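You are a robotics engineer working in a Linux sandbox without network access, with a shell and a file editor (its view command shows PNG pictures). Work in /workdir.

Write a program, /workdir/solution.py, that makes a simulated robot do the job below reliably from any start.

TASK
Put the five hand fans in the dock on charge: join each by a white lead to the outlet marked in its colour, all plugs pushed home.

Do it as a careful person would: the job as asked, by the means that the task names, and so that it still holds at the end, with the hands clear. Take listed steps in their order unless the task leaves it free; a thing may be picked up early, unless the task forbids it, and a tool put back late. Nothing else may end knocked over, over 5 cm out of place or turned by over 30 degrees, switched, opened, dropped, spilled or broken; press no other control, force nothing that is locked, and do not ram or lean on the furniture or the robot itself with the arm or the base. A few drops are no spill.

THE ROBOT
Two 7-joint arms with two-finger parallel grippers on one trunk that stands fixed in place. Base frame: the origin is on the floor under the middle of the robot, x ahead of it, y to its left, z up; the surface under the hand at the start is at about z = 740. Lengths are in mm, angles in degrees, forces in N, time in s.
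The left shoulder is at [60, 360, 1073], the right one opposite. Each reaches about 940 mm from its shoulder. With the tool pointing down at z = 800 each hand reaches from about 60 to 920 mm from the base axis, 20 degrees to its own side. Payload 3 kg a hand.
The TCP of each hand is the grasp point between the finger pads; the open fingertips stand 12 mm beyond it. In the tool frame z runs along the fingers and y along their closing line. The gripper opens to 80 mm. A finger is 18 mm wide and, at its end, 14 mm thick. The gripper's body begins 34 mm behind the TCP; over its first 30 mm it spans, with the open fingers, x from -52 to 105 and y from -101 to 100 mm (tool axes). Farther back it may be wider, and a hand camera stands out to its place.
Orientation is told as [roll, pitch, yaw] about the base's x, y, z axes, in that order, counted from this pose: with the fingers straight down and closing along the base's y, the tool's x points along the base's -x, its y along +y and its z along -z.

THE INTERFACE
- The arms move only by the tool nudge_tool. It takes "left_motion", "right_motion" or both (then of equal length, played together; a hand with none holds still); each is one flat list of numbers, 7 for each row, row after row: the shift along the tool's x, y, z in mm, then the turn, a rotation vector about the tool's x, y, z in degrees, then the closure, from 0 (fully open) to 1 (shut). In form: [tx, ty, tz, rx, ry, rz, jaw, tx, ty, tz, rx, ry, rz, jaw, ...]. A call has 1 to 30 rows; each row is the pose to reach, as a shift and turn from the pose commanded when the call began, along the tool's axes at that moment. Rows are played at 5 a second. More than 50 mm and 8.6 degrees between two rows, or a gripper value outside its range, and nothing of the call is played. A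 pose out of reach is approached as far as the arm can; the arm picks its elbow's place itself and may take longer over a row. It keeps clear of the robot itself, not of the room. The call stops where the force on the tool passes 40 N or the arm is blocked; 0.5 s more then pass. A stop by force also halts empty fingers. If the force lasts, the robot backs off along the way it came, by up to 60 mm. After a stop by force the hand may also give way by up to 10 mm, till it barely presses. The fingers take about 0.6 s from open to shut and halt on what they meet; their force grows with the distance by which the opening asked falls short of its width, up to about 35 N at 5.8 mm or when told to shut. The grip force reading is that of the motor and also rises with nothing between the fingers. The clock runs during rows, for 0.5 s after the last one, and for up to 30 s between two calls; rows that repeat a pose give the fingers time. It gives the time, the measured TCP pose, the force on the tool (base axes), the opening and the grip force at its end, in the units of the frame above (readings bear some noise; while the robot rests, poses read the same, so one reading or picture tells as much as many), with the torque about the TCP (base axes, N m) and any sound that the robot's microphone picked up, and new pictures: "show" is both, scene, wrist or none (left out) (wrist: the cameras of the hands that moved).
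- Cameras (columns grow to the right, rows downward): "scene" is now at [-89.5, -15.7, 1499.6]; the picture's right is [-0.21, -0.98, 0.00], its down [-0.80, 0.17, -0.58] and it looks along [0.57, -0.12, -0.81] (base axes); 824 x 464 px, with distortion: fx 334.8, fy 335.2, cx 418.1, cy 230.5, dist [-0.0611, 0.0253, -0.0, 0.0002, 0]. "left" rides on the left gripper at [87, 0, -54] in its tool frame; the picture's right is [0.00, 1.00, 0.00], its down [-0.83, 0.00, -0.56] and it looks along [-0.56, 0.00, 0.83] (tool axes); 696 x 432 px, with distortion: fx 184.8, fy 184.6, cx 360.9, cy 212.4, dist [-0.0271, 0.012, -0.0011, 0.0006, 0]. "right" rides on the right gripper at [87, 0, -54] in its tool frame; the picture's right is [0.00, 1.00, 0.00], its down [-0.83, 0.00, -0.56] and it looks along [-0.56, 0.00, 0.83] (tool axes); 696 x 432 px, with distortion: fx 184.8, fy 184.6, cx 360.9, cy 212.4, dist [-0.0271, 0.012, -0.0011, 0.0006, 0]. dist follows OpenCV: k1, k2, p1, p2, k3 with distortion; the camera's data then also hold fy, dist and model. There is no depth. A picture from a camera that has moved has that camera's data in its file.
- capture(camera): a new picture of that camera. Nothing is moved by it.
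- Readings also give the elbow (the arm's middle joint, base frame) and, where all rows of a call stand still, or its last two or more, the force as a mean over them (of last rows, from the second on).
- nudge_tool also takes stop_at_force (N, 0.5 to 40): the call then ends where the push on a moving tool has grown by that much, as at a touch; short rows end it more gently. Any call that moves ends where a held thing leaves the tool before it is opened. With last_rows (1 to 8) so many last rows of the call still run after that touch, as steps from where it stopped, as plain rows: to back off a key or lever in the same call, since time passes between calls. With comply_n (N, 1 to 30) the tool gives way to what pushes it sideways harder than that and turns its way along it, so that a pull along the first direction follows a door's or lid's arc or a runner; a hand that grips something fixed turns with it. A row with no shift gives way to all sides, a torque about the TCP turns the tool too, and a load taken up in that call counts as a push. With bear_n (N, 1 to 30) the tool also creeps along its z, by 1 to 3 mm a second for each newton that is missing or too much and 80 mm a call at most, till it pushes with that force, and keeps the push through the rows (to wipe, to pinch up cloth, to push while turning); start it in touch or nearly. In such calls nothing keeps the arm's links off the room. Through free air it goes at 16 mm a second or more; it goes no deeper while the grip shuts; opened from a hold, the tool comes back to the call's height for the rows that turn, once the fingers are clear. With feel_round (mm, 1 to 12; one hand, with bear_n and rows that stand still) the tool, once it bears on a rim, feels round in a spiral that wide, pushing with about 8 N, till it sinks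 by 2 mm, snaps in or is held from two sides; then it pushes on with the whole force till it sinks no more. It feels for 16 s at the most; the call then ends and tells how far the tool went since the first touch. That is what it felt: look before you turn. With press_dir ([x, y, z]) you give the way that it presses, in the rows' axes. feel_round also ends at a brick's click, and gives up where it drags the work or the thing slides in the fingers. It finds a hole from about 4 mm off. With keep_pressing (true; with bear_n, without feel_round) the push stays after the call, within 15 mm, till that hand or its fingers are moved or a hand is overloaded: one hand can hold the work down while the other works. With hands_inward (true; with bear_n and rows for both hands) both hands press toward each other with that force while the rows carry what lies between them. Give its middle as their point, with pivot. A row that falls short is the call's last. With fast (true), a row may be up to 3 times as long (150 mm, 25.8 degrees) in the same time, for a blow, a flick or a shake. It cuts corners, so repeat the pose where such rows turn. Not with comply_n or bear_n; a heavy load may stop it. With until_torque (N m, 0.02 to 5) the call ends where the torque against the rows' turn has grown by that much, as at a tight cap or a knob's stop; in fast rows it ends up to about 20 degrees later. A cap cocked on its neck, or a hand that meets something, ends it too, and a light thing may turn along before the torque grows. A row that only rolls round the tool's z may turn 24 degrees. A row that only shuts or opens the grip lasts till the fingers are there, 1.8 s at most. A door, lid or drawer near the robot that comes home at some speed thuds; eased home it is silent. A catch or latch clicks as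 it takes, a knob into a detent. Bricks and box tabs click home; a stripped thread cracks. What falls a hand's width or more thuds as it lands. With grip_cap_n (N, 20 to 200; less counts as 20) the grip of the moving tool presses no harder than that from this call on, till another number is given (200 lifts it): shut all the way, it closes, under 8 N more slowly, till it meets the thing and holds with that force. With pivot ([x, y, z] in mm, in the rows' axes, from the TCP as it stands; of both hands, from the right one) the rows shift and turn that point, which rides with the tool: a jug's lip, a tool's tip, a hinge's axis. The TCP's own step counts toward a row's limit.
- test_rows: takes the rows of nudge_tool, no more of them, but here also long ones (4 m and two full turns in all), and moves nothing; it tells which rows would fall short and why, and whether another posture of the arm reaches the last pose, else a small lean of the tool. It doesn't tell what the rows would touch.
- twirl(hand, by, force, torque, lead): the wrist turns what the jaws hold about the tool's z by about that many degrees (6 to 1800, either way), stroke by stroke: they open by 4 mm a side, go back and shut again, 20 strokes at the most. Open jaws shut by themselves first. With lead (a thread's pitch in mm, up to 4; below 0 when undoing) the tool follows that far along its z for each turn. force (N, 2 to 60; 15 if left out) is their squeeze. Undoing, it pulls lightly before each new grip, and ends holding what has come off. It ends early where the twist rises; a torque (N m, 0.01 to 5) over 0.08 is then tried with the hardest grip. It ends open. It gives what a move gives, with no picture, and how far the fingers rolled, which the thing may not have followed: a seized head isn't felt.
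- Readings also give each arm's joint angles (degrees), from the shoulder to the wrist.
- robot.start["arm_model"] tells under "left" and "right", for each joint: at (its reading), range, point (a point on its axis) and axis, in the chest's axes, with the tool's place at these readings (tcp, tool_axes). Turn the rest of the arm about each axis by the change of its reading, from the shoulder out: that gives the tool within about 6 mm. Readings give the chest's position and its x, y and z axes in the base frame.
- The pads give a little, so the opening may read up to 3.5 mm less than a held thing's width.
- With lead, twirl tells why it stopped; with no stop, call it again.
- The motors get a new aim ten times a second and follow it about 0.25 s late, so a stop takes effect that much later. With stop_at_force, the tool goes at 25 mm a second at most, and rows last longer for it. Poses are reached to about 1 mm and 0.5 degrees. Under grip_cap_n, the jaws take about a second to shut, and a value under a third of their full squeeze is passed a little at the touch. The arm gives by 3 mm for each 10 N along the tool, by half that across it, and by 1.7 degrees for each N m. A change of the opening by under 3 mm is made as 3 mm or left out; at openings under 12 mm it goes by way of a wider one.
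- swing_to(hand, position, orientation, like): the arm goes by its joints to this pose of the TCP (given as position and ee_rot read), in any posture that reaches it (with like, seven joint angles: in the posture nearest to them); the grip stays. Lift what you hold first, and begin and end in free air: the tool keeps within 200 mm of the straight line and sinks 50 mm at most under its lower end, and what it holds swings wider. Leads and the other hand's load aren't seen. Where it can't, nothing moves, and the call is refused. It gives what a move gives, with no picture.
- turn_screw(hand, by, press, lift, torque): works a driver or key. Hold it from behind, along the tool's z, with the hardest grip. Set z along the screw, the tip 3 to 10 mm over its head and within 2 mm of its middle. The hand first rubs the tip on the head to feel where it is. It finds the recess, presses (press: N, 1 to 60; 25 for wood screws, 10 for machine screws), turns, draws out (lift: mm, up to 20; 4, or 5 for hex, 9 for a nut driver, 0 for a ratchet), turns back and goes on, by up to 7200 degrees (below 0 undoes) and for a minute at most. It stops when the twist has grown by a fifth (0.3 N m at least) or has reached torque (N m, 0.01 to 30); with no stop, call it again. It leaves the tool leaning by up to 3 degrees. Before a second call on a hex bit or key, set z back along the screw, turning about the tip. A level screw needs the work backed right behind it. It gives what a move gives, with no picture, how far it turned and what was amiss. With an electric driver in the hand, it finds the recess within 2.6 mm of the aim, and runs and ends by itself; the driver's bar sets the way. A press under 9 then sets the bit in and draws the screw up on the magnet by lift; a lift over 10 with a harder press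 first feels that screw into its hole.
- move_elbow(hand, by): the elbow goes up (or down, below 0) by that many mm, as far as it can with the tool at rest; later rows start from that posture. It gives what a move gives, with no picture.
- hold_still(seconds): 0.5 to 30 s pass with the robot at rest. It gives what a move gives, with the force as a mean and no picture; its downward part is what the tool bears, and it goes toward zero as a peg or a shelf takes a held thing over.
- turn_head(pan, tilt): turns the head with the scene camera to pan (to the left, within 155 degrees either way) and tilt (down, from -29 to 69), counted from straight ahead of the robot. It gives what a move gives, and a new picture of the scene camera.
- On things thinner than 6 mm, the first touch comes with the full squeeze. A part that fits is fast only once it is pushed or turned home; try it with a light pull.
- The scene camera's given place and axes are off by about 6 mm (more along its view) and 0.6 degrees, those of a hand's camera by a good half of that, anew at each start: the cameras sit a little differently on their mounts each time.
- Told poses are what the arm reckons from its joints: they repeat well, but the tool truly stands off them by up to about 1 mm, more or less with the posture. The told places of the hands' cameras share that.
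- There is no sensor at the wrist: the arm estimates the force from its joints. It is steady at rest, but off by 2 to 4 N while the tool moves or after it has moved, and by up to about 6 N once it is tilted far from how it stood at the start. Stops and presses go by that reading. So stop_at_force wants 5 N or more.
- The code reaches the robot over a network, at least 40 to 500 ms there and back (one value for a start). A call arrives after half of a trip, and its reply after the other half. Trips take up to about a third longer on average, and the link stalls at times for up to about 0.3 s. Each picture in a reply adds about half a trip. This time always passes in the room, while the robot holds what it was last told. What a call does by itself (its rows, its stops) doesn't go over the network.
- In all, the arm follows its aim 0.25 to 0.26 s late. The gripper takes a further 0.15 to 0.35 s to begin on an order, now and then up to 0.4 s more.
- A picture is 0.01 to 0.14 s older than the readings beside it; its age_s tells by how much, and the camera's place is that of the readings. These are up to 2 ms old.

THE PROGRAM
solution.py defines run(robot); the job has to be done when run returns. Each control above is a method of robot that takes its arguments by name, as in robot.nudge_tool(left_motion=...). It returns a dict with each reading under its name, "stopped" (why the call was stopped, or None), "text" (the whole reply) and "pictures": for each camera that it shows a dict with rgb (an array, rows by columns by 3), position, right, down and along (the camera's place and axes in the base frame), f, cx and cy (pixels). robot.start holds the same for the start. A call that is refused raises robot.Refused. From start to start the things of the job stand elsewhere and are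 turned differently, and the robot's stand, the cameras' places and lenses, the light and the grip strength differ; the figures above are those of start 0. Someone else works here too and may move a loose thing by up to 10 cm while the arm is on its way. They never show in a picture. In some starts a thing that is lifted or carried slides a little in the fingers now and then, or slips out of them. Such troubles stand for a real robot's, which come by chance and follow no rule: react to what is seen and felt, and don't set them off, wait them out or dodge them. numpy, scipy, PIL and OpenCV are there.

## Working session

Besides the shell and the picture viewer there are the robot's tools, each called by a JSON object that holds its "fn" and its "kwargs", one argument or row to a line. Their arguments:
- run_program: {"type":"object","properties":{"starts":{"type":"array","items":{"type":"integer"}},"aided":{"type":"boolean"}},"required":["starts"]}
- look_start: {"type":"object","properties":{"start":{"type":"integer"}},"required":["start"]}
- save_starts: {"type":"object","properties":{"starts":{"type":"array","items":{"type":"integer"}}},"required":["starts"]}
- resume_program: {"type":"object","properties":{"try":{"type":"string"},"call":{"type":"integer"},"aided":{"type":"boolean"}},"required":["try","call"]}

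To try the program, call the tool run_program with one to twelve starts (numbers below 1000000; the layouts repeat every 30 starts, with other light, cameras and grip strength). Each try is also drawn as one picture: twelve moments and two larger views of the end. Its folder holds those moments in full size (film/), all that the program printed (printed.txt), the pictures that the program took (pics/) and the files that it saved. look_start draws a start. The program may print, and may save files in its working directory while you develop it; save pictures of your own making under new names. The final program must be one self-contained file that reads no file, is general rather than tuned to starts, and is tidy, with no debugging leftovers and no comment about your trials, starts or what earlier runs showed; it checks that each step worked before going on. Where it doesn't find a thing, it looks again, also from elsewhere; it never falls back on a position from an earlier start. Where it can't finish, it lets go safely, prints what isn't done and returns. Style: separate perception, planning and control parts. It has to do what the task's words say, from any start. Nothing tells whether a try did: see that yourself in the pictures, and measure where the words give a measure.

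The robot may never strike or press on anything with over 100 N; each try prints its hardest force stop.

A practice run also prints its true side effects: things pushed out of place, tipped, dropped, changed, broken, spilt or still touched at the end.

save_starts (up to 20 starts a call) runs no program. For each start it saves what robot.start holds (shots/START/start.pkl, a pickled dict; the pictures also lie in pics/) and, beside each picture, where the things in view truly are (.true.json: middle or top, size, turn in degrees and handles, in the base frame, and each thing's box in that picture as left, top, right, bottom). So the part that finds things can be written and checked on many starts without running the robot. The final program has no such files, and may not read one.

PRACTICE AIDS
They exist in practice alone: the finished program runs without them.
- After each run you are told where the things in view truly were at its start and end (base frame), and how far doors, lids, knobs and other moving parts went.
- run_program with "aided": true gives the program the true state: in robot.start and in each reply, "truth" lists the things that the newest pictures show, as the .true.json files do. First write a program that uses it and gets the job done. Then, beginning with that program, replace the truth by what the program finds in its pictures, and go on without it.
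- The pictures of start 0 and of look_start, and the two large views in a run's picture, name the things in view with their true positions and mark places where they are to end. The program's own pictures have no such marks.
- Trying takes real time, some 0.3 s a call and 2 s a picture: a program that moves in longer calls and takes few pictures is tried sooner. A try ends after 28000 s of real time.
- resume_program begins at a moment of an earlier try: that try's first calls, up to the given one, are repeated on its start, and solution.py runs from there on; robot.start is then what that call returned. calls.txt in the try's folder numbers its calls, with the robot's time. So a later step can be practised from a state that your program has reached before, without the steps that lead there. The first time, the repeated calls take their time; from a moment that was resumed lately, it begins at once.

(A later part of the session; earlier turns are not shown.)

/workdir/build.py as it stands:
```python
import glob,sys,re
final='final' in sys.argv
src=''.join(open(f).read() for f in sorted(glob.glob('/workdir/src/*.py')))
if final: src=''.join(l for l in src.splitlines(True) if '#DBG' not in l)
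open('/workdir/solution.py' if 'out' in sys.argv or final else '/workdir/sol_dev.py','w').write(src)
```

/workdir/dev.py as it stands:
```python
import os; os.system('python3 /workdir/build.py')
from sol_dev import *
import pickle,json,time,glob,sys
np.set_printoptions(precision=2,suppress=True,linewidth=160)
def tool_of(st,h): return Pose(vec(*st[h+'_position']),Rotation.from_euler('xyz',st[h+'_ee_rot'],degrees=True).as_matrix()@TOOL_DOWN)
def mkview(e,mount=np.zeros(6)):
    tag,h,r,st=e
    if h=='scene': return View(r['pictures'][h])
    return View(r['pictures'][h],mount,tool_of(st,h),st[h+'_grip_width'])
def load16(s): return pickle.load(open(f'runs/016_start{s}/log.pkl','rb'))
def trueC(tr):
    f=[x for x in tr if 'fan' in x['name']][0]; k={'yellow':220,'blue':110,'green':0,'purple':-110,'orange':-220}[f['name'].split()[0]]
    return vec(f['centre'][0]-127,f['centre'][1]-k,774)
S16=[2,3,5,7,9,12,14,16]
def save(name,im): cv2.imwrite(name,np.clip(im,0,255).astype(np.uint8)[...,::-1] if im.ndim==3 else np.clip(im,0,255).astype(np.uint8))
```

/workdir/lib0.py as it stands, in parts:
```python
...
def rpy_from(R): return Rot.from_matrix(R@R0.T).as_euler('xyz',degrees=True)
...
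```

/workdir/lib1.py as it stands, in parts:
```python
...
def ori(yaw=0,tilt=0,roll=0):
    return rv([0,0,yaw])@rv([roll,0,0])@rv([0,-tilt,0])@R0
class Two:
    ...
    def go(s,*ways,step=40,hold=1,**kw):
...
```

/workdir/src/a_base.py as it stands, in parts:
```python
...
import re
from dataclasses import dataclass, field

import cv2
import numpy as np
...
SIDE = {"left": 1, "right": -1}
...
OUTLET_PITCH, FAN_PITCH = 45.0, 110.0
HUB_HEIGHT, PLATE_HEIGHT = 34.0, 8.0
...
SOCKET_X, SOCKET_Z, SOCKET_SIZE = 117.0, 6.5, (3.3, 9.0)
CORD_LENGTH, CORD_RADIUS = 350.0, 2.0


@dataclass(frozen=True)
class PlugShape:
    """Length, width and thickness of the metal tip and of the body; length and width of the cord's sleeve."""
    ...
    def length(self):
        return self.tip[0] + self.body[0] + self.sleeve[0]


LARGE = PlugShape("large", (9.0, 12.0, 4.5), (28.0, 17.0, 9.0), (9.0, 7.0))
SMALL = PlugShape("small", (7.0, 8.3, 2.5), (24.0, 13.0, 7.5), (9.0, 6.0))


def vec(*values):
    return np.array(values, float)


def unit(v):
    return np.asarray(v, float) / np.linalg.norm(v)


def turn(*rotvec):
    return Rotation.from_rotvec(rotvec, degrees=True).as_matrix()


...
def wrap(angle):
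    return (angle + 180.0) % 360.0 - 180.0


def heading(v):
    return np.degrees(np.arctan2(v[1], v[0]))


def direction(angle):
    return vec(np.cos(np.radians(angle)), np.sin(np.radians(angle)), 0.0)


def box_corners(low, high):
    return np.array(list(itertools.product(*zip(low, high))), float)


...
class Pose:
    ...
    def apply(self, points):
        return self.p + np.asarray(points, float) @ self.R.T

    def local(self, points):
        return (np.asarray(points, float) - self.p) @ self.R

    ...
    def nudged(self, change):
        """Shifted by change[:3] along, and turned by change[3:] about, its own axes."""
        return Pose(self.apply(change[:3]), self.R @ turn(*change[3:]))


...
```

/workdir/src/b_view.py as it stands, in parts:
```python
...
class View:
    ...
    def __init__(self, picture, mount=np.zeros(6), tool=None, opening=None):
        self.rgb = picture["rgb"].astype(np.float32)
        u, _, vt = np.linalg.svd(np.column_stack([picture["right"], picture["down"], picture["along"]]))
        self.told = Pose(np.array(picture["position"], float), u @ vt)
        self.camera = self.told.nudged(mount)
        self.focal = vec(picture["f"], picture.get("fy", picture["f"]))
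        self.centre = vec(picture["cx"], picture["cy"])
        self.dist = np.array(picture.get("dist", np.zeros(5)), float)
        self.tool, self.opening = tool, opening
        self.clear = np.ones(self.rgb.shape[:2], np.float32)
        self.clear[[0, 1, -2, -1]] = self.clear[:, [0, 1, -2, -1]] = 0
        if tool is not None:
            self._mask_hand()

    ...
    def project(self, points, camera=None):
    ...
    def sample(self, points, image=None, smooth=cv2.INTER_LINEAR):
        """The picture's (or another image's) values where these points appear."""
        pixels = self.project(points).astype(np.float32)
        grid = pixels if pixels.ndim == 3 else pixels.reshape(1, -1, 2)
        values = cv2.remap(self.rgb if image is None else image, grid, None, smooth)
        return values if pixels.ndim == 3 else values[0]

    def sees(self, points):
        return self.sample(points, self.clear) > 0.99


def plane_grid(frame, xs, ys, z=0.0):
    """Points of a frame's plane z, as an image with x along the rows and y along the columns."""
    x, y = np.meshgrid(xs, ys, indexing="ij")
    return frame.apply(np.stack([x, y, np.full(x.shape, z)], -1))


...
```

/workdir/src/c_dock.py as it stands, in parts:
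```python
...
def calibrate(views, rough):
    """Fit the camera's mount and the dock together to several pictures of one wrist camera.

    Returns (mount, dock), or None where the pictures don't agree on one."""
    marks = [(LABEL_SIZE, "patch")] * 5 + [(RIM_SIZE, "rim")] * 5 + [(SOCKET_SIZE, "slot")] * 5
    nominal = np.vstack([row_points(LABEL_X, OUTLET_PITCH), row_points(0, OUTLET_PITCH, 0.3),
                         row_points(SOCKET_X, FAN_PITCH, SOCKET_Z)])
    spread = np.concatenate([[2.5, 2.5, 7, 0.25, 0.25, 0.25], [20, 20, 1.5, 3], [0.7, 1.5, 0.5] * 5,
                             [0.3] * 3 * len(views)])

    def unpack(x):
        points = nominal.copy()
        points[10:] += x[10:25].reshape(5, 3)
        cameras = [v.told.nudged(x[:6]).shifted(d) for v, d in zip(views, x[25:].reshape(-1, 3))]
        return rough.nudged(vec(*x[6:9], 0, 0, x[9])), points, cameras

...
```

```bash
cd /workdir; sed -i 's/\[0.7, 1.5, 0.5\] \* 5/[0.5, 0.8, 0.4] * 5/' src/c_dock.py
python3 - <<'E'
s=open('/workdir/src/b_view.py').read()
s=s.replace('''        u, _, vt =''','''        self.whiteness = cv2.GaussianBlur(np.log(self.rgb.min(2) + 30), (0, 0), 0.5)
        u, _, vt =''')
open('/workdir/src/b_view.py','w').write(s)
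s=open('/workdir/src/a_base.py').read()
s=s.replace('''        return self.tip[0] + self.body[0] + self.sleeve[0]
''','''        return self.tip[0] + self.body[0] + self.sleeve[0]

    @cached_property
    def parts(self):
        """Corners of tip, body and sleeve in the plug's frame: x toward the tip, y across its width."""
        front = self.length / 2
        neck, back = front - self.tip[0], self.sleeve[0] - front
        return [rounded_bar(neck, front, *self.tip[1:], 0.6), rounded_bar(back, neck, *self.body[1:], 1.8),
                rounded_bar(-front, back, self.sleeve[1], self.sleeve[1], self.sleeve[1] / 2)]
''').replace('''@dataclass(frozen=True)
class PlugShape''','''def rounded_bar(start, end, width, thickness, radius):
    angles = np.radians(np.arange(15, 360, 30))
    y = np.sign(np.cos(angles)) * (width / 2 - radius) + 1.03 * radius * np.cos(angles)
    z = np.sign(np.sin(angles)) * (thickness / 2 - radius) + 1.03 * radius * np.sin(angles)
    return np.array([(x, a, b) for x in (start, end) for a, b in zip(y, z)])


@dataclass(frozen=True)
class PlugShape''').replace("from dataclasses import dataclass, field\n","from dataclasses import dataclass, field\nfrom functools import cached_property\n")
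open('/workdir/src/a_base.py','w').write(s)
E
cat > src/d_plug.py <<'E'


# ============================================================================
# Perception: plugs
# ============================================================================

@dataclass(eq=False)
class Plug:
    shape: PlugShape
    pose: Pose
    score: float = 0.0

    @property
    def axis(self):
        return self.pose.R[:, 0]

    @property
    def roll(self):
        """0 when it lies flat, 90 when it stands on its edge."""
        return np.degrees(np.arctan2(abs(self.pose.R[2, 1]), abs(self.pose.R[2, 2])))

    @property
    def pitch(self):
        return np.degrees(np.arcsin(self.axis[2]))

    @property
    def lowest(self):
        return self.pose.apply(np.vstack(self.shape.parts))[:, 2].min()

    @property
    def tail(self):
        return self.pose.p - self.axis * self.shape.length / 2

    def spine(self, n=9):
        return self.pose.p + np.outer(np.linspace(-0.5, 0.5, n) * self.shape.length, self.axis)


def silhouette(view, shape, pose):
    """Points of the plug's outline in this picture (plug frame), their outward normals there, and their parts."""
    pixels = view.project(pose.apply(np.array(shape.parts)))
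    rings = [cv2.convexHull(p.astype(np.float32), returnPoints=False)[:, 0] for p in pixels]
    borders = []
    for p, ring in zip(pixels, rings):
        edges = np.roll(p[ring], -1, 0) - p[ring]
        lengths = np.linalg.norm(edges, axis=1) + 1e-9
        borders.append((p[ring], edges[:, ::-1] * (1, -1) / lengths[:, None], lengths))
    result = []
    for part, (ring, (corners, normals, lengths)) in enumerate(zip(rings, borders)):
        ends = np.cumsum(lengths)
        along = (np.arange(24) + 0.5) * ends[-1] / 24 if part != 1 else (np.arange(56) + 0.5) * ends[-1] / 56
        edge = np.searchsorted(ends, along)
        share = ((ends[edge] - along) / lengths[edge])[:, None]
        a, b = ring[edge], np.roll(ring, -1)[edge]
        points = shape.parts[part][a] * share + shape.parts[part][b] * (1 - share)
        places = pixels[part][a] * share + pixels[part][b] * (1 - share)
        keep = points[:, 0] > 0.5 - shape.length / 2
        for other, (corners_, normals_, _) in enumerate(borders):
            if other != part:
                keep &= (places @ normals_.T - (corners_ * normals_).sum(1)).max(1) > 0.7
        result.append((points[keep], normals[edge][keep], np.full(keep.sum(), part)))
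    return [np.concatenate(column) for column in zip(*result)]


def find_edges(view, pixels, normals, reach, either_way=False):
    """Along each normal, the offset of the step from light to dark, and its height."""
    steps = np.arange(-reach - 1, reach + 1.01, 0.5)
    grid = (pixels[:, None] + normals[:, None] * steps[:, None]).astype(np.float32)
    profile = cv2.remap(view.whiteness, grid, None, cv2.INTER_LINEAR)
    visible = cv2.remap(view.clear, grid[:, len(steps) // 2, None], None, cv2.INTER_LINEAR)[:, 0] > 0.99
    drop = profile[:, :-4] - profile[:, 4:]
    drop = np.abs(drop) if either_way else drop
    steps = steps[2:-2]
    i = np.clip(np.argmax(drop * np.exp(-0.5 * (steps / reach) ** 2), axis=1), 1, len(steps) - 2)
    a, b, c = (drop[np.arange(len(i)), i + k] for k in (-1, 0, 1))
    return steps[i] + np.clip(0.25 * (a - c) / np.minimum(a - 2 * b + c, -1e-6), -0.5, 0.5), b, visible


EDGE_BIAS = 0.35     # pixels by which blur makes a white thing look larger


def fit_plug(views, shape, pose, prior, reaches=(4, 3, 2, 2, 1.5), either_way=False):
    """Move a plug till its outline lies on the edges in all pictures; prior(pose) gives further residuals."""
    probes = np.eye(6) * 0.1
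    score = 0.0
    for reach in reaches:
        moved = [pose] + [pose.nudged(d) for d in probes]
        rest = np.array([prior(m) for m in moved])
        rows, wanted, marks = [(rest[1:] - rest[0]).T / 0.1], [-rest[0]], []
        for view in views:
            points, normals, parts = silhouette(view, shape, pose)
            pixels = view.project(np.array([m.apply(points) for m in moved]))
            offset, height, visible = find_edges(view, pixels[0], normals, reach, either_way)
            offset -= EDGE_BIAS
            quality = np.clip(height / (0.25 if either_way else 0.6), 0, 1) * visible
            weight = quality * np.where(parts == 1, 1.0, 0.6) / np.sqrt(1 + (offset / (0.35 * reach)) ** 2) / 1.2
            rows.append(((pixels[1:] - pixels[0]) * normals).sum(2).T / 0.1 * weight[:, None])
            wanted.append(offset * weight)
            marks.append(np.column_stack([quality * np.exp(-0.5 * (offset / 0.7) ** 2), parts])[visible])
        marks = np.vstack(marks)
        if len(marks) < 25:
            return Plug(shape, pose, 0.0)
        score = sum(share * marks[marks[:, 1] == part, 0].sum() / max((marks[:, 1] == part).sum(), 3)
                    for part, share in enumerate((0.2, 0.6, 0.2)))
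        a, b = np.vstack(rows), np.concatenate(wanted)
        pose = pose.nudged(np.linalg.solve(a.T @ a + np.diag([0.1, 0.1, 0.1, 0.002, 0.005, 0.005]), a.T @ b))
    return Plug(shape, pose, score)


def resting_on(shape, height, firmness=1.0):
    """Prior for a plug that lies about level, flat or on edge, with its lowest point about at this height."""
    def prior(pose):
        lowest = pose.p[2] + (shape.parts[1] @ pose.R[2]).min()
        return firmness * vec((lowest - height) / 1.2, pose.R[2, 0] / 0.1, pose.R[2, 1] * pose.R[2, 2] / 0.2)
    return prior


def lying(shape, place, yaw, height, on_edge=False):
    return Pose(vec(place[0], place[1], height + shape.body[1 if on_edge else 2] / 2),
                turn(0, 0, yaw) @ turn(90 * on_edge, 0, 0))


def best_views(views, place, count=3):
    """The pictures that show this place best: near, from above, and not hidden by the hand."""
    around = place + box_corners((-14, -14, 0), (14, 14, 0))
    def cost(view):
        ray = view.camera.p - place
        return np.linalg.norm(ray) ** 2 / max(ray[2], 1.0) + 400 * (1 - view.sees(around).mean())
    ranked = sorted((v for v in views if v.sees(around).any()), key=cost)
    return [v for v in ranked[:count] if cost(v) < 2.2 * cost(ranked[0])]


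def identify_plug(views, place, yaw, height, shapes=(LARGE, SMALL)):
    """The plug that best explains the pictures near this place, pointing along yaw or against it."""
    views = best_views(views, vec(place[0], place[1], height))
    if not views:
        return None
    tries = [fit_plug(views, shape, lying(shape, place, yaw + flip, height, on_edge), resting_on(shape, height, 3),
                      (5, 4, 3, 2))
             for shape in shapes for flip in (0, 180) for on_edge in (False, True)]
    tries = sorted(tries, key=lambda plug: -plug.score)[:2]
    return max((fit_plug(views, t.shape, t.pose, resting_on(t.shape, height), (2, 2, 1.5, 1.5)) for t in tries),
               key=lambda plug: plug.score)
E
cat > t_plug.py <<'E'
from dev import *
CAL=pickle.load(open('cal16.pkl','rb'))
def draw(v,pl,im,k,o,col=(255,0,0)):
    P,N,_=silhouette(v,pl.shape,pl.pose)
    for q in v.project(pl.pose.apply(P)): cv2.circle(im,tuple(np.rint((q-o+.5)*k-.5).astype(int).tolist()),1,col,-1)
def crop(v,pl,k=4,r=32):
    c=np.rint(v.project(pl.pose.p)).astype(int); o=c-r; im=cv2.resize(np.pad(v.rgb,((r,r),(r,r),(0,0)))[c[1]:c[1]+2*r,c[0]:c[0]+2*r],None,fx=k,fy=k,interpolation=cv2.INTER_CUBIC).clip(0,255).astype(np.uint8).copy(); draw(v,pl,im,k,o); return im
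if __name__=='__main__':
  rng=np.random.default_rng(0); ims=[]; E=[]
  for s in S16:
    L=load16(s); V=[mkview(e,CAL[s,e[1]][0]) for e in L if e[0] in('survey',)]+[mkview(L[i],CAL[s,L[i][1]][0]) for i in (2,8)]
    for x in L[13][2]['truth']:
        if 'plug' not in x['name']: continue
        c=vec(*x['centre']); t=time.time(); p=identify_plug(V,c+rng.normal(0,1.5,3),x['yaw']+90+rng.normal(0,5),740); 
        e=p.pose.local(c); ok=p.shape.name in x['name'] and abs(wrap(heading(p.axis)-x['yaw']-90))<6 and np.abs(e[:2]).max()<2.5 and p.roll<15
        E.append([*e,wrap(heading(p.axis)-x['yaw']-90),p.roll,p.pitch,p.lowest-740,p.score])
        if not ok or p.score<.7: print(s,x['name'],c,x['tilt'],p.shape.name,np.array(E[-1]),round(time.time()-t,2)); ims.append(crop(best_views(V,c)[0],p))
        elif rng.random()<.12: ims.append(crop(best_views(V,c)[0],p))
  E=np.array(E); print(np.median(E,0),E.std(0),time.time()-t)
  ims=ims[:18]; ims+=[ims[0]*0]*(-len(ims)%6); save('v/m.png',np.vstack([np.hstack(ims[i:i+6]) for i in range(0,len(ims),6)]))
E
python3 t_plug.py
```

```text
2 large plug [531. 273. 744.] 90 large [-0.16  0.22 -0.58  0.55  1.67  2.23 -0.66  0.6 ] 0.07
2 small plug [569. 273. 744.] 90 small [-0.23  0.33  0.72  0.04  0.91  0.16 -0.56  0.68] 0.07
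2 large plug [446. 249. 744.] 90 large [ 0.29  0.16 -0.43  1.11  1.94  2.98 -1.03  0.61] 0.07
2 small plug [482. 261. 744.] 90 small [-0.75  0.05  0.43 -0.19  0.8   0.73 -0.37  0.69] 0.06
2 large plug [468. 112. 744.] 90 large [-0.81 -0.58  0.1   0.07  1.24 -0.74 -0.92  0.57] 0.07
2 small plug [506. 114. 744.] 90 small [-0.73 -0.26  0.78  0.29  1.94 -0.3  -0.76  0.62] 0.07
2 large plug [ 537. -174.  744.] 90 large [-0.72  0.15 -1.44 -1.62  0.56  5.66 -0.41  0.68] 0.07
2 large plug [ 458. -158.  744.] 90 large [-0.59  0.86 -0.91 -2.24  1.28  4.6  -0.82  0.66] 0.06
3 large plug [496. 117. 744.] 90 large [ 0.81 -0.74  0.17  0.07  1.5  -0.36 -0.91  0.67] 0.06
3 large plug [ 582. -166.  744.] 90 large [-0.48 -0.73 -0.65 -1.71  1.58  4.25 -1.05  0.65] 0.07
5 large plug [ 351. -214.  745.] 90 large [ 0.09 -0.89  1.24 -1.25  0.25  0.63 -0.91  0.69] 0.07
7 small plug [512. 109. 744.] 90 small [ 0.24 -0.23  0.18  0.65  0.24  1.68 -0.27  0.68] 0.07
7 small plug [459.  22. 744.] 90 small [ 0.18  0.82 -0.22  0.5  10.78 -0.48 -0.39  0.7 ] 0.07
7 large plug [ 480. -285.  744.] 90 large [ 0.31  0.11  0.9  -0.9   0.32  1.62 -1.83  0.7 ] 0.06
9 large plug [479. 133. 744.] 90 large [ 0.18 -0.66  0.21  0.48  0.17  0.68 -0.89  0.66] 0.07
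9 large plug [392. 164. 744.] 90 large [ 0.24 -0.13  0.79  0.51  1.24  0.   -1.44  0.6 ] 0.06
9 large plug [ 444. -212.  744.] 90 large [-1.09  0.99 -1.55 -1.24  2.95  5.23 -0.52  0.64] 0.06
9 small plug [ 482. -214.  744.] 90 small [-1.33  1.04 -0.28 -0.74  1.22  3.37 -0.16  0.59] 0.06
9 large plug [ 409. -301.  744.] 90 large [-2.24  1.15 -1.03 -1.77  0.24  6.14 -0.73  0.68] 0.06
9 small plug [ 447. -302.  744.] 90 small [-3.12  0.67 -0.85  2.34  0.87  4.74  0.38  0.49] 0.06
12 large plug [528. 185. 745.] 89 large [ 0.18  0.48  0.21  1.01  0.23  1.92 -0.2   0.67] 0.07
12 small plug [567. 173. 744.] 88 small [-0.42  0.23 -0.09  0.02  0.84 -0.36  0.19  0.68] 0.06
12 large plug [446. 114. 744.] 90 large [ 0.7   0.73 -0.43 -0.4   1.48  0.33 -0.35  0.64] 0.06
12 small plug [476.  91. 744.] 90 small [-0.05  0.37  0.09 -0.77  2.58 -0.06 -0.06  0.67] 0.06
12 large plug [459. -87. 744.] 90 large [ 0.19 -0.3  -1.74  0.49  6.77 -0.6   0.32  0.64] 0.06
12 small plug [494. -73. 744.] 90 small [ 0.66 -0.29 -1.35  0.68  6.38 -1.35  0.79  0.68] 0.06
12 large plug [ 497. -207.  744.] 90 large [-0.98 -1.45 -2.02  4.31  9.61 -0.75  0.42  0.39] 0.06
12 small plug [ 535. -204.  744.] 90 small [-0.21  0.13 -1.24  0.03  2.85 -2.02  0.77  0.52] 0.06
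12 large plug [ 456. -314.  744.] 90 large [-1.2   0.73 -1.93 -1.57  3.35  4.55  0.06  0.57] 0.06
12 small plug [ 494. -312.  744.] 90 small [-1.62  0.25 -0.94 -1.03  3.17  3.76  0.29  0.58] 0.06
14 large plug [ 389. -283.  744.] 90 large [-0.14  0.46 -0.56 -2.61  0.08  2.38 -0.51  0.64] 0.06
16 large plug [435. 266. 744.] 90 large [ 0.73  1.59 -0.52  1.01  1.07  0.69 -0.31  0.65] 0.06
[-0.15  0.05 -0.13  0.03  1.52  1.8  -0.59  0.73] [0.8  0.58 0.83 1.14 2.86 2.08 0.64 0.09] 0.06389808654785156
```

View /workdir/v/m.png

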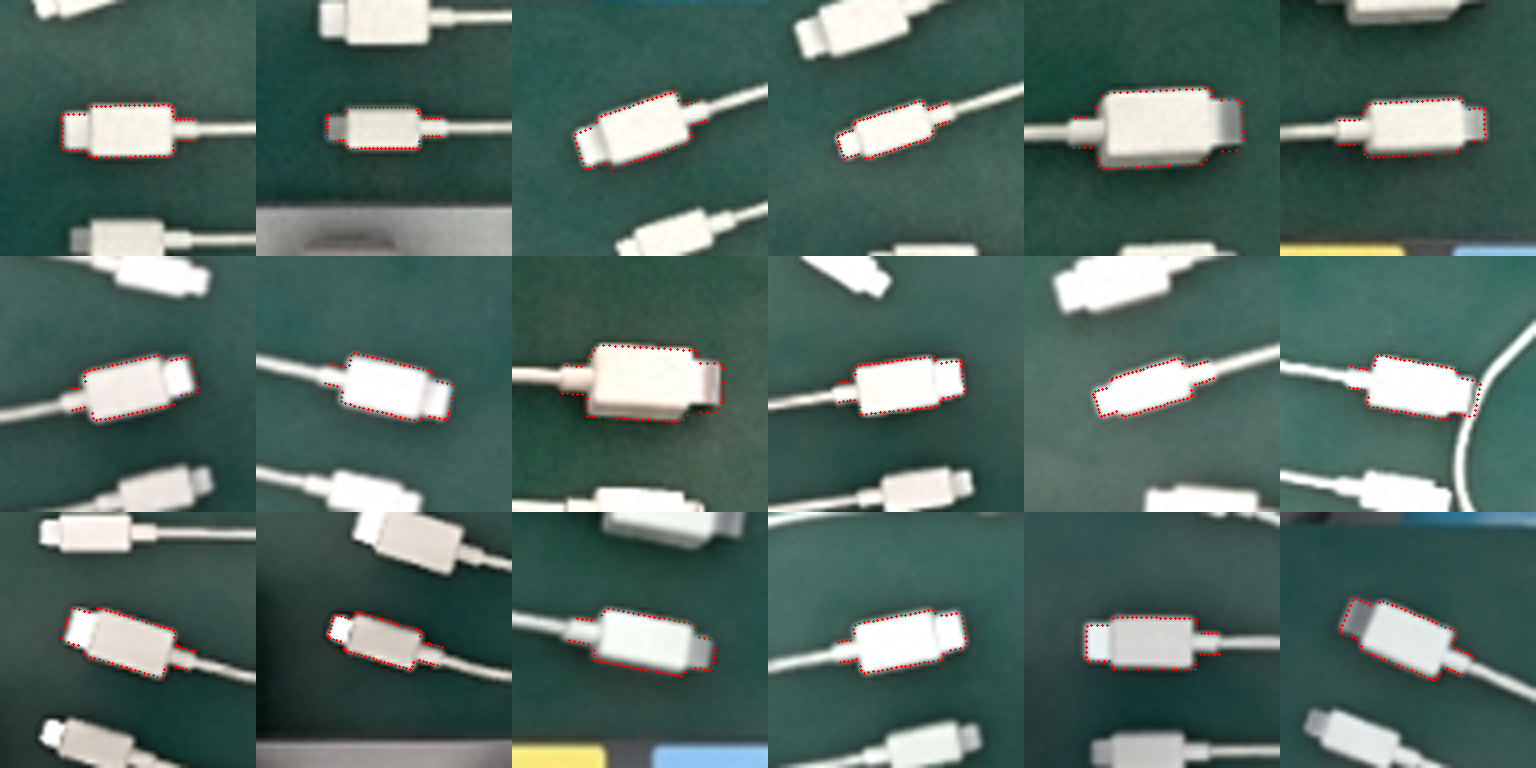

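```bash
cd /workdir; python3 - <<'E'
s=open('/workdir/src/d_plug.py').read()
s=s.replace('''        keep = points[:, 0] > 0.5 - shape.length / 2
''','''        keep = points[:, 0] > 0.5 - shape.length / 2
        if part == 0:       # the metal's flanks mirror the surroundings; only the face toward the camera counts
            keep &= points[:, 1:] @ unit(pose.local(view.camera.p))[1:] > -1.0
''')
open('/workdir/src/d_plug.py','w').write(s)
s=open('/workdir/src/a_base.py').read()
s=s.replace('''CORD_LENGTH, CORD''','''HUB_BOX = ((-28, -119, -HUB_HEIGHT), (27, 119, 0))
PLATE_BOX = ((26, -277, -HUB_HEIGHT), (240, 277, PLATE_HEIGHT - HUB_HEIGHT))
DOCK_BOXES = [HUB_BOX, PLATE_BOX] + [
    ((x0, k * FAN_PITCH - half, -HUB_HEIGHT), (x1, k * FAN_PITCH + half, top))
    for k in ROW for x0, x1, half, top in ((32, 52, 14, 1), (50, 130, 17, 8), (55, 80, 26, -8), (128, 226, 51, 16))]
CORD_LENGTH, CORD''')
open('/workdir/src/a_base.py','w').write(s)
E
cat > src/e_table.py <<'E'


# ============================================================================
# Perception: the leads on the table
# ============================================================================

STEPS = np.array([(3, 0), (3, 1), (2, 1), (2, 2), (1, 2), (1, 3)])
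STEPS = np.vstack([STEPS @ np.linalg.matrix_power([[0, 1], [-1, 0]], k) for k in range(4)])
STEP_ANGLES = np.degrees(np.arctan2(STEPS[:, 1], STEPS[:, 0]))


def oriented(profile, angle, radius):
    """A filter kernel from a profile(along, across), in cells."""
    x, y = np.mgrid[-radius:radius + 1, -radius:radius + 1]
    c, s, _ = direction(angle)
    return profile(c * x + s * y, c * y - s * x).astype(np.float32)


def cord_profile(along, across):
    kernel = (1 - (across / 1.3) ** 2) * np.exp(-0.5 * (across / 1.3) ** 2 - 0.5 * (along / 2.0) ** 2)
    return np.where(kernel > 0, kernel / kernel[kernel > 0].sum(), -kernel / kernel[kernel < 0].sum())


def plug_profile(along, across):
    body = (abs(along) < 6.5) & (abs(across) < 2.3)
    flanks = (abs(along) < 9) & (abs(across) > 5.5) & (abs(across) < 7.5)
    beyond = (abs(along) > 11.5) & (abs(along) < 14) & (abs(across) > 1.5) & (abs(across) < 5)
    return body / body.sum() - 0.35 * flanks / flanks.sum() - 0.35 * beyond / beyond.sum()


class Survey:
    """What some pictures from above show on the table: white cells, the run of cords, and the plugs."""
    CELL = 2.0
    XS, YS = np.arange(-280.0, 300.0, CELL), np.arange(-640.0, 640.0, CELL)

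    def __init__(self, views, dock):
        self.views, self.dock = views, dock
        grid = plane_grid(dock.frame, self.XS, self.YS, CORD_RADIUS + 1 - HUB_HEIGHT)
        self.cost = np.full(grid.shape[:2], np.inf)
        self.white = np.zeros(grid.shape[:2], np.float32)
        self.colour = np.zeros(grid.shape, np.float32)
        self.ridge = np.zeros((len(STEPS) // 2,) + grid.shape[:2], np.float32)
        seeds = []
        for view in views:
            seeds += self._add(view, grid)
        self.known = np.isfinite(self.cost)
        self.plugs = self._identify(seeds)

    def _add(self, view, grid):
        usable = view.clear.copy()
        for box in DOCK_BOXES:
            corners = self.dock.frame.apply(box_corners(*box))
            rim = (corners[:, None, None] + (corners - corners[:, None])[:, :, None]
                   * np.linspace(0, 1, 12)[:, None]).reshape(-1, 3)
            rim = rim[view.camera.local(rim)[:, 2] > 0.25 * np.linalg.norm(rim - view.camera.p, axis=1)]
            if len(rim) > 2:
                cv2.fillConvexPoly(usable, cv2.convexHull(view.project(rim).astype(np.int32)), 0)
        ray = view.camera.p - grid
        slant = np.linalg.norm(ray, axis=2) / ray[..., 2]
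        valid = (view.sample(grid, usable) > 0.99) & (slant < 2.2)
        level = np.where(valid, view.sample(grid, view.whiteness), 9).astype(np.float32)
        ground = cv2.morphologyEx(level, cv2.MORPH_OPEN, np.ones((21, 21), np.uint8))
        white = np.clip((level - ground - 0.25) / 0.5, 0, 1) * valid
        inside = cv2.distanceTransform(valid.astype(np.uint8), cv2.DIST_L2, 3)
        cost = np.where(valid, slant ** 2 * ray[..., 2] + 60 * np.maximum(5 - inside, 0), np.inf)
        better = cost < self.cost
        self.cost[better], self.white[better] = cost[better], white[better]
        self.colour[better] = view.sample(grid)[better]
        for k, ridge in enumerate(self.ridge):
            ridge[better] = cv2.filter2D(white, -1, oriented(cord_profile, STEP_ANGLES[k], 5))[better]
        angles = np.arange(0, 180, 15)
        match = np.array([cv2.filter2D(white, -1, oriented(plug_profile, a, 15)) for a in angles])
        top = match.max(0)
        cells = np.argwhere((top > 0.62) & (top == ndimage.maximum_filter(top, 9)))
        return [(cost[i, j], i, j, angles[np.argmax(match[:, i, j])]) for i, j in cells]

    def _identify(self, seeds):
        found, tried = [], []
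        for cost, i, j, angle in sorted(seeds):
            place = self.place((i, j))
            settled = any(p.score > 0.6 and np.linalg.norm(p.spine(7)[1:-1] - place, axis=1).min() < 11 for p in found)
            if settled or cost > 1.6 * self.cost[i, j] or any(np.linalg.norm(place - t) < 3 for t in tried):
                continue
            tried.append(place)
            plug = identify_plug(self.views, place, self.dock.yaw + angle, self.dock.table)
            if plug and plug.score > 0.42:
                found.append(plug)
        plugs = []
        for plug in sorted(found, key=lambda p: -p.score):
            if all(np.linalg.norm(plug.spine(7)[2:-2, None] - p.spine(7)[1:-1], axis=2).min() > 7 for p in plugs):
                plugs.append(plug)
        return plugs

    def place(self, cells):
        cells = np.asarray(cells)
        return self.dock.frame.apply(np.stack([self.XS[cells[..., 0]], self.YS[cells[..., 1]],
                                               np.full(cells.shape[:-1], CORD_RADIUS - HUB_HEIGHT)], -1))

    def cell(self, points):
        local = self.dock.frame.local(points)
        return tuple(np.clip(np.rint((local[..., k] - axis[0]) / self.CELL), 0, len(axis) - 1).astype(int)
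                     for k, axis in enumerate((self.XS, self.YS)))

    def front_edge(self):
        """The table's near edge, as x in the dock's frame."""
        shades = np.log(self.colour + 20)
        bare = self.known & (self.white < 0.1)
        rows = [i for i, x in enumerate(self.XS) if x < -90 and bare[i].sum() > 60]
        profile = np.array([np.median(shades[i][bare[i]], axis=0) for i in rows])
        return self.XS[rows[2 + int(np.argmax(np.linalg.norm(profile[4:] - profile[:-4], axis=1)))]]

    @cached_property
    def _network(self):
        """A graph of (cell, heading) in which steps along a cord are cheap and bends and gaps are dear."""
        passable = cv2.dilate((self.white > 0.4).astype(np.uint8), np.ones((5, 5), np.uint8))
        passable[:4] = passable[-4:] = passable[:, :4] = passable[:, -4:] = 0
        cells = np.argwhere(passable)
        number = np.full(passable.shape, -1)
        number[tuple(cells.T)] = np.arange(len(cells))
        sources, targets, costs, n = [], [], [], len(STEPS)
        for k, step in enumerate(STEPS):
            start = np.flatnonzero(number[tuple((cells + step).T)] >= 0)
            trail = [tuple((cells[start] + np.rint(step * share).astype(int)).T) for share in (0.5, 1.0)]
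            lack = np.mean([1 - np.clip(self.ridge[k % (n // 2)][t] / 0.6, 0, 1) for t in trail], axis=0)
            gap = np.mean([1 - self.white[t] for t in trail], axis=0)
            cost = np.linalg.norm(step) * self.CELL * (0.1 + lack ** 2 + 4 * gap ** 2)
            for bend in range(-2, 3):
                sources.append(start * n + (k + bend) % n)
                targets.append(number[trail[1]] * n + k)
                costs.append(cost + 0.8 * bend ** 2 + 0.5 * (abs(bend) > 1))
        graph = sparse.csr_matrix((np.concatenate(costs), (np.concatenate(sources), np.concatenate(targets))),
                                  shape=(len(cells) * n,) * 2)
        return cells, graph

    def _nodes(self, plug, sign):
        cells, _ = self._network
        near = np.flatnonzero(np.linalg.norm((self.place(cells) - plug.tail)[:, :2], axis=1) < 3.5)
        ways = np.flatnonzero(abs(wrap(STEP_ANGLES + self.dock.yaw - heading(sign * plug.axis))) < 25)
        return (near[:, None] * len(STEPS) + ways).ravel()

    def trace(self, plug, others):
        """For each other plug, (doubt, points) of the best run of cord from this plug to it."""
        cells, graph = self._network
        sources = self._nodes(plug, -1)
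        runs = [(np.inf, None)] * len(others)
        if len(sources):
            cost, before, _ = dijkstra(graph, indices=sources, min_only=True, return_predecessors=True, limit=400)
            for k, other in enumerate(others):
                ends = self._nodes(other, 1)
                if len(ends) and np.isfinite(cost[ends].min()):
                    path = [ends[np.argmin(cost[ends])]]
                    while before[path[-1]] >= 0:
                        path.append(before[path[-1]])
                    points = self.place(cells[np.array(path[::-1]) // len(STEPS)])
                    length = np.linalg.norm(np.diff(points, axis=0), axis=1).sum()
                    runs[k] = (cost[path[0]] - 0.1 * length + 0.5 * abs(length - CORD_LENGTH), points)
        return runs
E
cat > t_sur.py <<'E'
from dev import *
CAL=pickle.load(open('cal16.pkl','rb'))
def show(S,runs=()):
    im=S.colour.copy(); im[...,2]=np.maximum(im[...,2],S.white*255*0); im=cv2.resize(im,None,fx=2,fy=2).clip(0,255).astype(np.uint8)
    px=lambda P:np.rint((S.dock.frame.local(P)[...,1::-1]-[S.YS[0],S.XS[0]])).astype(np.int32)
    for r in runs: cv2.polylines(im,[px(r)],False,(255,0,255),1)
    for p in S.plugs:
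        a,b=px(p.pose.p),px(p.pose.p+p.axis*p.shape.length/2); cv2.line(im,a.tolist(),b.tolist(),(255,0,0) if p.shape is LARGE else (0,0,255),2); cv2.putText(im,f'{p.score:.2f} r{p.roll:.0f}',(a+[-20,-12]).tolist(),0,.35,(255,255,0),1)
    return im
if __name__=='__main__':
  ims=[]
  for s in S16:
    L=load16(s); V=[mkview(e,CAL[s,e[1]][0]) for e in L if e[0] in('survey',)]+[mkview(L[i],CAL[s,L[i][1]][0]) for i in (2,)]
    t=time.time(); S=Survey(V,CAL[s,'left'][1]); t1=time.time()-t
    sm=[p for p in S.plugs if p.shape is SMALL]; la=[p for p in S.plugs if p.shape is LARGE]
    R=[S.trace(p,la) for p in sm]; M=np.array([[min(r[0],999) for r in rr] for rr in R]); a,b=linear_sum_assignment(M)
    print(s,len(sm),len(la),S.front_edge(),round(t1,1),round(time.time()-t,1),[(int(M[i,j]),int(np.delete(M[i],j).min()),int(np.linalg.norm(np.diff(R[i][j][1],axis=0),axis=1).sum()) if R[i][j][1] is not None else 0,int(np.linalg.norm(sm[i].pose.p-la[j].pose.p))) for i,j in zip(a,b)])
    ims.append(show(S,[R[i][j][1] for i,j in zip(a,b) if R[i][j][1] is not None])[20:340,100:1180])
  save('v/m.png',np.vstack([ims[i] for i in (2,3,5,7)]))
E
python3 t_sur.py
```

```text
2 5 7 -168.0 1.8 1.9 [(17, 999, 355, 38), (19, 999, 352, 37), (21, 999, 362, 37), (58, 999, 363, 37), (32, 999, 364, 37)]
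3 5 5 -168.0 2.0 2.1 [(27, 999, 359, 38), (31, 127, 359, 38), (28, 123, 358, 38), (38, 999, 366, 38), (21, 999, 360, 38)]
5 6 5 -260.0 1.5 1.6 [(999, 999, 0, 37), (19, 999, 358, 38), (35, 165, 360, 38), (112, 999, 359, 38), (30, 160, 358, 38)]
7 5 5 -168.0 2.1 2.3 [(29, 999, 359, 38), (17, 999, 355, 38), (33, 999, 362, 37), (32, 999, 363, 38), (34, 999, 369, 38)]
9 3 9 -170.0 2.1 2.3 [(56, 64, 356, 38), (17, 148, 350, 38), (27, 999, 364, 38)]
12 7 4 -168.0 2.2 2.5 [(71, 33, 256, 107), (75, 124, 243, 133), (36, 208, 367, 37), (31, 578, 371, 37)]
14 5 5 -168.0 2.1 2.2 [(42, 999, 365, 37), (19, 106, 356, 38), (22, 92, 360, 38), (25, 999, 362, 38), (25, 999, 364, 38)]
16 5 6 -168.0 2.0 2.2 [(23, 999, 353, 38), (19, 165, 358, 38), (17, 999, 352, 38), (33, 124, 360, 38), (23, 999, 360, 38)]
```

View /workdir/v/m.png

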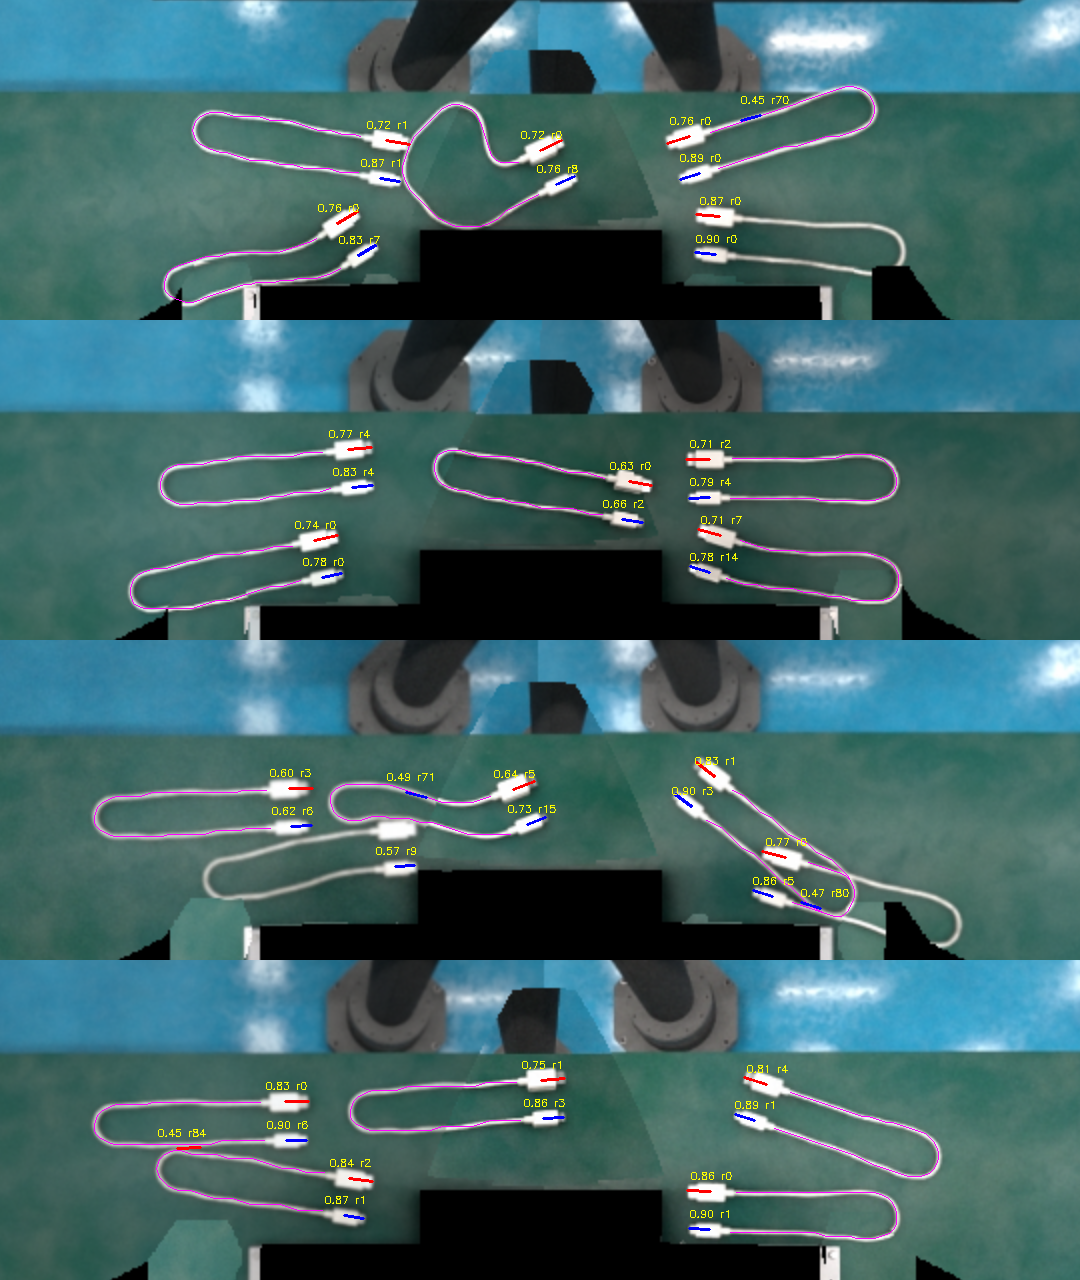

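```bash
cd /workdir; cat > solution.py <<'E'
exec(open('/workdir/lib1.py').read())
def run(robot):
    T=Two(robot); V=lambda *a:np.array(a,float)
    print(robot.start['arm_model']['right']['range'],robot.start['arm_model']['right']['axis'])
    park={h:(V(450,420*s,1050),ori()) for h,s in SIDE.items()}
    T.go(park); print(T.st['left_joint angles'],T.st['right_joint angles'])
    def test(h,ways):
        p,R=T.cmd[h]; rows=[float(x) for q in ways for x in list(R.T@(q[0]-p))+list(Rot.from_matrix(R.T@q[1]).as_rotvec(degrees=True))+[0]]
        return robot.test_rows(**{h+'_motion':rows})
    r=test('left',[(V(450,200,850),ori(90,-48)),(V(450,200,756),ori(90,-48)),(V(640,200,850),ori(0,42))]); print(r)
    r=test('left',[(V(450,200,850),ori(150,-48)),(V(850,200,756),ori(0,-48)),(V(640,200,850),ori(0,42))]); print(r)
    for h,s in SIDE.items():
      for x in (280,400,520,620):
        for y in (-50,150,350):
            o=''
            for yaw in range(-150,181,30):
                g=V(x,y*s,756); up=g+[0,0,90]
                r=test(h,[(up+[0,0,80],ori(yaw*s/2,0)),(up+[0,0,50],ori(yaw*s,0)),(up,ori(yaw*s,-48)),(g,ori(yaw*s,-48)),(up,ori(yaw*s,-48)),(up+[0,0,20],ori(yaw*s,0)),(up+[0,0,20],ori(yaw*s/2,20)),(V(x+150,y*s,880),ori(0,42)),(V(x+150,y*s,800),ori(0,42))])
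                o+='.' if 'short' in r['text'] and 'no row' not in r['text'].lower() else '#'
            print(h,x,y,o)
    r=robot.swing_to(hand='left',position=[450,200,900],orientation=[float(v) for v in rpy_from(ori(90,-48))]); print(r['text'])
E
sed -i 's/((26, -277, -HUB_HEIGHT), (240, 277,/((26, -296, -HUB_HEIGHT), (240, 296,/' src/a_base.py
```

```text
(no output)
```

{"fn": "run_program", "kwargs": {
  "starts": [1]
}}

```text
start 1: the program ran to its end; ended at 38 s after 292 calls; force stops 0; side effects: none; picture: runs/017_start1/film.png
truly, at the start (base frame, mm): white lead middle [512.0, 276.0, 742.0]; large plug middle [489.0, 167.0, 744.0], turned 178.0 degrees; small plug middle [527.0, 166.0, 744.0], turned 178.0 degrees; white lead middle [392.0, 355.0, 742.0]; large plug middle [431.0, 252.0, 744.0], turned -149.0 degrees; small plug middle [464.0, 271.0, 744.0], turned -149.0 degrees; white lead middle [457.0, 0.0, 742.0]; large plug middle [414.0, 100.0, 744.0], turned 19.0 degrees; small plug middle [450.0, 113.0, 744.0], turned 19.0 degrees; white lead middle [508.0, -308.0, 742.0]; large plug middle [488.0, -199.0, 744.0], turned 0.0 degrees; small plug middle [526.0, -198.0, 744.0], turned 0.0 degrees; white lead middle [434.0, -386.0, 742.0]; large plug middle [406.0, -278.0, 744.0], turned 5.0 degrees; small plug middle [444.0, -275.0, 744.0], turned 5.0 degrees; yellow hand fan middle [647.0, 210.0, 769.0], turned -90.0 degrees
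truly, at the end (base frame, mm): white lead middle [512.0, 276.0, 742.0]; large plug middle [489.0, 167.0, 744.0], turned 178.0 degrees; small plug middle [527.0, 166.0, 744.0], turned 178.0 degrees; white lead middle [392.0, 355.0, 742.0]; large plug middle [431.0, 252.0, 744.0], turned -149.0 degrees; small plug middle [464.0, 271.0, 744.0], turned -149.0 degrees; white lead middle [457.0, 0.0, 742.0]; large plug middle [414.0, 100.0, 744.0], turned 19.0 degrees; small plug middle [450.0, 113.0, 744.0], turned 19.0 degrees; white lead middle [508.0, -308.0, 742.0]; large plug middle [488.0, -199.0, 744.0], turned 0.0 degrees; small plug middle [526.0, -198.0, 744.0], turned 0.0 degrees; white lead middle [434.0, -386.0, 742.0]; large plug middle [406.0, -278.0, 744.0], turned 5.0 degrees; small plug middle [444.0, -275.0, 744.0], turned 5.0 degrees; yellow hand fan middle [647.0, 210.0, 769.0], turned -90.0 degrees
[[-164.0, 164.0], [-99.0, 99.0], [-164.0, 164.0], [6.0, 174.0], [-164.0, 164.0], [-33.0, 179.0], [-209.0, 119.0]] [[0.0, 0.0, 1.0], [-0.081, 0.9967, 0.0], [-0.0968, -0.0079, 0.9953], [-0.1611, 0.9869, -0.0079], [0.8502, 0.1347, -0.5089], [-0.1553, 0.9879, 0.0021], [-0.0002, 0.0021, -1.0]]
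[3.7, -26.1, -12.0, 148.0, -6.0, 57.8, -4.1] [-3.0, -25.7, -5.7, 148.0, -2.7, 57.5, -6.4]
{'stopped': None, 'text': 'every row is in reach', 'every row is in reach': '', 'pictures': {}}
{'stopped': None, 'text': 'left hand would fall short: row 2, 3 (row 2: the arm is stretched; short by 110.0 mm and 41.0 degrees; another posture of the arm reaches the last pose)', 'left hand would fall short': 'row 2, 3 (row 2: the arm is stretched; short by 110.0 mm and 41.0 degrees; another posture of the arm reaches the last pose)', 'pictures': {}}
left 280 -50 #########...
left 280 150 ########....
left 280 350 ............
left 400 -50 #########...
left 400 150 ##########..
left 400 350 ###########.
left 520 -50 ##########..
left 520 150 ##########..
left 520 350 ###########.
left 620 -50 ##....###...
left 620 150 ##########..
left 620 350 ###########.
right 280 -50 #########...
right 280 150 ########....
right 280 350 ............
right 400 -50 #########...
right 400 150 ##########..
right 400 350 ###########.
right 520 -50 ##########..
right 520 150 ##########..
right 520 350 ###########.
right 620 -50 ##....###...
right 620 150 ##########..
right 620 350 ###########.
t: 38.1
left_position: [450.4, 200.1, 899.7]
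left_ee_rot: [-0.1, 47.8, 90.0]
left_contact_force: [-0.7, 1.0, -1.6]
left_moment: [-0.26, -0.04, 0.07]
left_grip_width: 80.1
left_finger_force: 0.0
left_joint angles: [13.7, 0.4, -4.7, 151.2, 73.5, 49.7, 38.0]
left_elbow: [142.9, 347.0, 1388.2]
right_position: [450.2, -419.8, 1050.1]
right_ee_rot: [0.2, 0.0, -0.2]
right_contact_force: [1.2, -0.4, 0.7]
right_moment: [0.01, 0.04, -0.01]
right_grip_width: 80.1
right_finger_force: 0.0
right_joint angles: [-2.9, -25.6, -5.6, 148.0, -2.7, 57.6, -6.4]
right_elbow: [-3.1, -364.9, 1393.1]
chest position: [0.1, 0.1, 1073.1]
chest axes: [[1.0, 0.0, -0.0001], [0.0, 1.0, -0.0001], [0.0001, 0.0001, 1.0]]
head pan, tilt: [-0.7, 51.3]
```

```bash
cd /workdir; df -h . | tail -1; du -sh runs; ls runs/016_start2 runs/016_start2/pics | head -30; cat runs/016_start2/pics/$(ls runs/016_start2/pics | grep json | head -3 | tail -1) | head -c 600; head -12 runs/016_start2/calls.txt; grep -h -i "heard\|stop" runs/0{08,09,10,11}*/printed.txt | cut -c1-420 | head -12
```

```text
/dev/vda        252G  2.1G   80G   3% /
570M	runs
runs/016_start2:
calls.txt
film
film.png
log.pkl
pics
printed.txt
solution.py

runs/016_start2/pics:
000_left.json
000_left.png
000_right.json
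000_right.png
000_scene.json
000_scene.png
002_scene.json
002_scene.png
004_left.json
004_left.png
006_left.json
006_left.png
009_left.json
009_left.png
011_left.json
011_left.png
014_left.json
014_left.png
016_left.json
016_left.png
{"position": [-86.1, 11.2, 1502.9], "right": [0.142, -0.9899, 0.0], "down": [-0.7793, -0.1118, -0.6166], "along": [0.6104, 0.0876, -0.7873], "f": 304.4, "cx": 418.1, "cy": 230.5, "fy": 304.8, "dist": [-0.0611, 0.0253, -0.0, 0.0002, 0], "model": "radial", "age_s": 0.11}1 2.0 s nudge_tool
2 2.1 s capture
3 4.5 s nudge_tool
4 4.6 s capture
5 6.9 s nudge_tool
6 7.0 s capture
7 9.2 s nudge_tool
8 9.3 s capture
9 11.5 s nudge_tool
10 11.6 s capture
11 14.8 s nudge_tool
12 14.9 s capture
[0, 0, 0] t=47.5 p=[506.9, 80.2, 795.0] rot=[-0.5, -46.9, 0.2] F=[-1.1, 1.2, 0.9] M=[-0.06, 0.06, -0.05] w=16.1 ff=28.1 the left tool went since the first touch: [-1.6, -1.1, -5.3] | stopped in row 3 (left hand): it sank and bears again, or is held from two sides; the commanded pose is now the measured one
[0, 0, -1.5] t=52.6 p=[506.9, 80.4, 792.0] rot=[-0.8, -47.2, 0.5] F=[-1.6, 0.0, 8.2] M=[-0.04, -0.22, 0.02] w=16.1 ff=28.6 heard: snap
[0, 0, 2] t=69.9 p=[507.3, 80.4, 797.5] rot=[-0.6, -47.0, 0.3] F=[-1.7, 0.3, 0.0] M=[-0.02, -0.1, -0.08] w=16.1 ff=27.8 heard: pop
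t=35.6 p=[624.8, 210.5, 797.9] rot=[-0.8, -44.9, 1.2] F=[-0.5, 0.2, -0.6] M=[-0.18, -0.13, -0.12] w=12.2 ff=27.5 the left tool went since the first touch: [-0.8, 1.3, -1.8] | stopped in row 3 (left hand): it sank and bears again, or is held from two sides; the commanded pose is now the measured one
t=38.0 p=[624.6, 210.5, 794.3] rot=[-0.9, -45.4, 1.2] F=[-1.5, -2.1, 14.7] M=[0.06, -0.12, 0.03] w=12.2 ff=27.9 heard: snap
```

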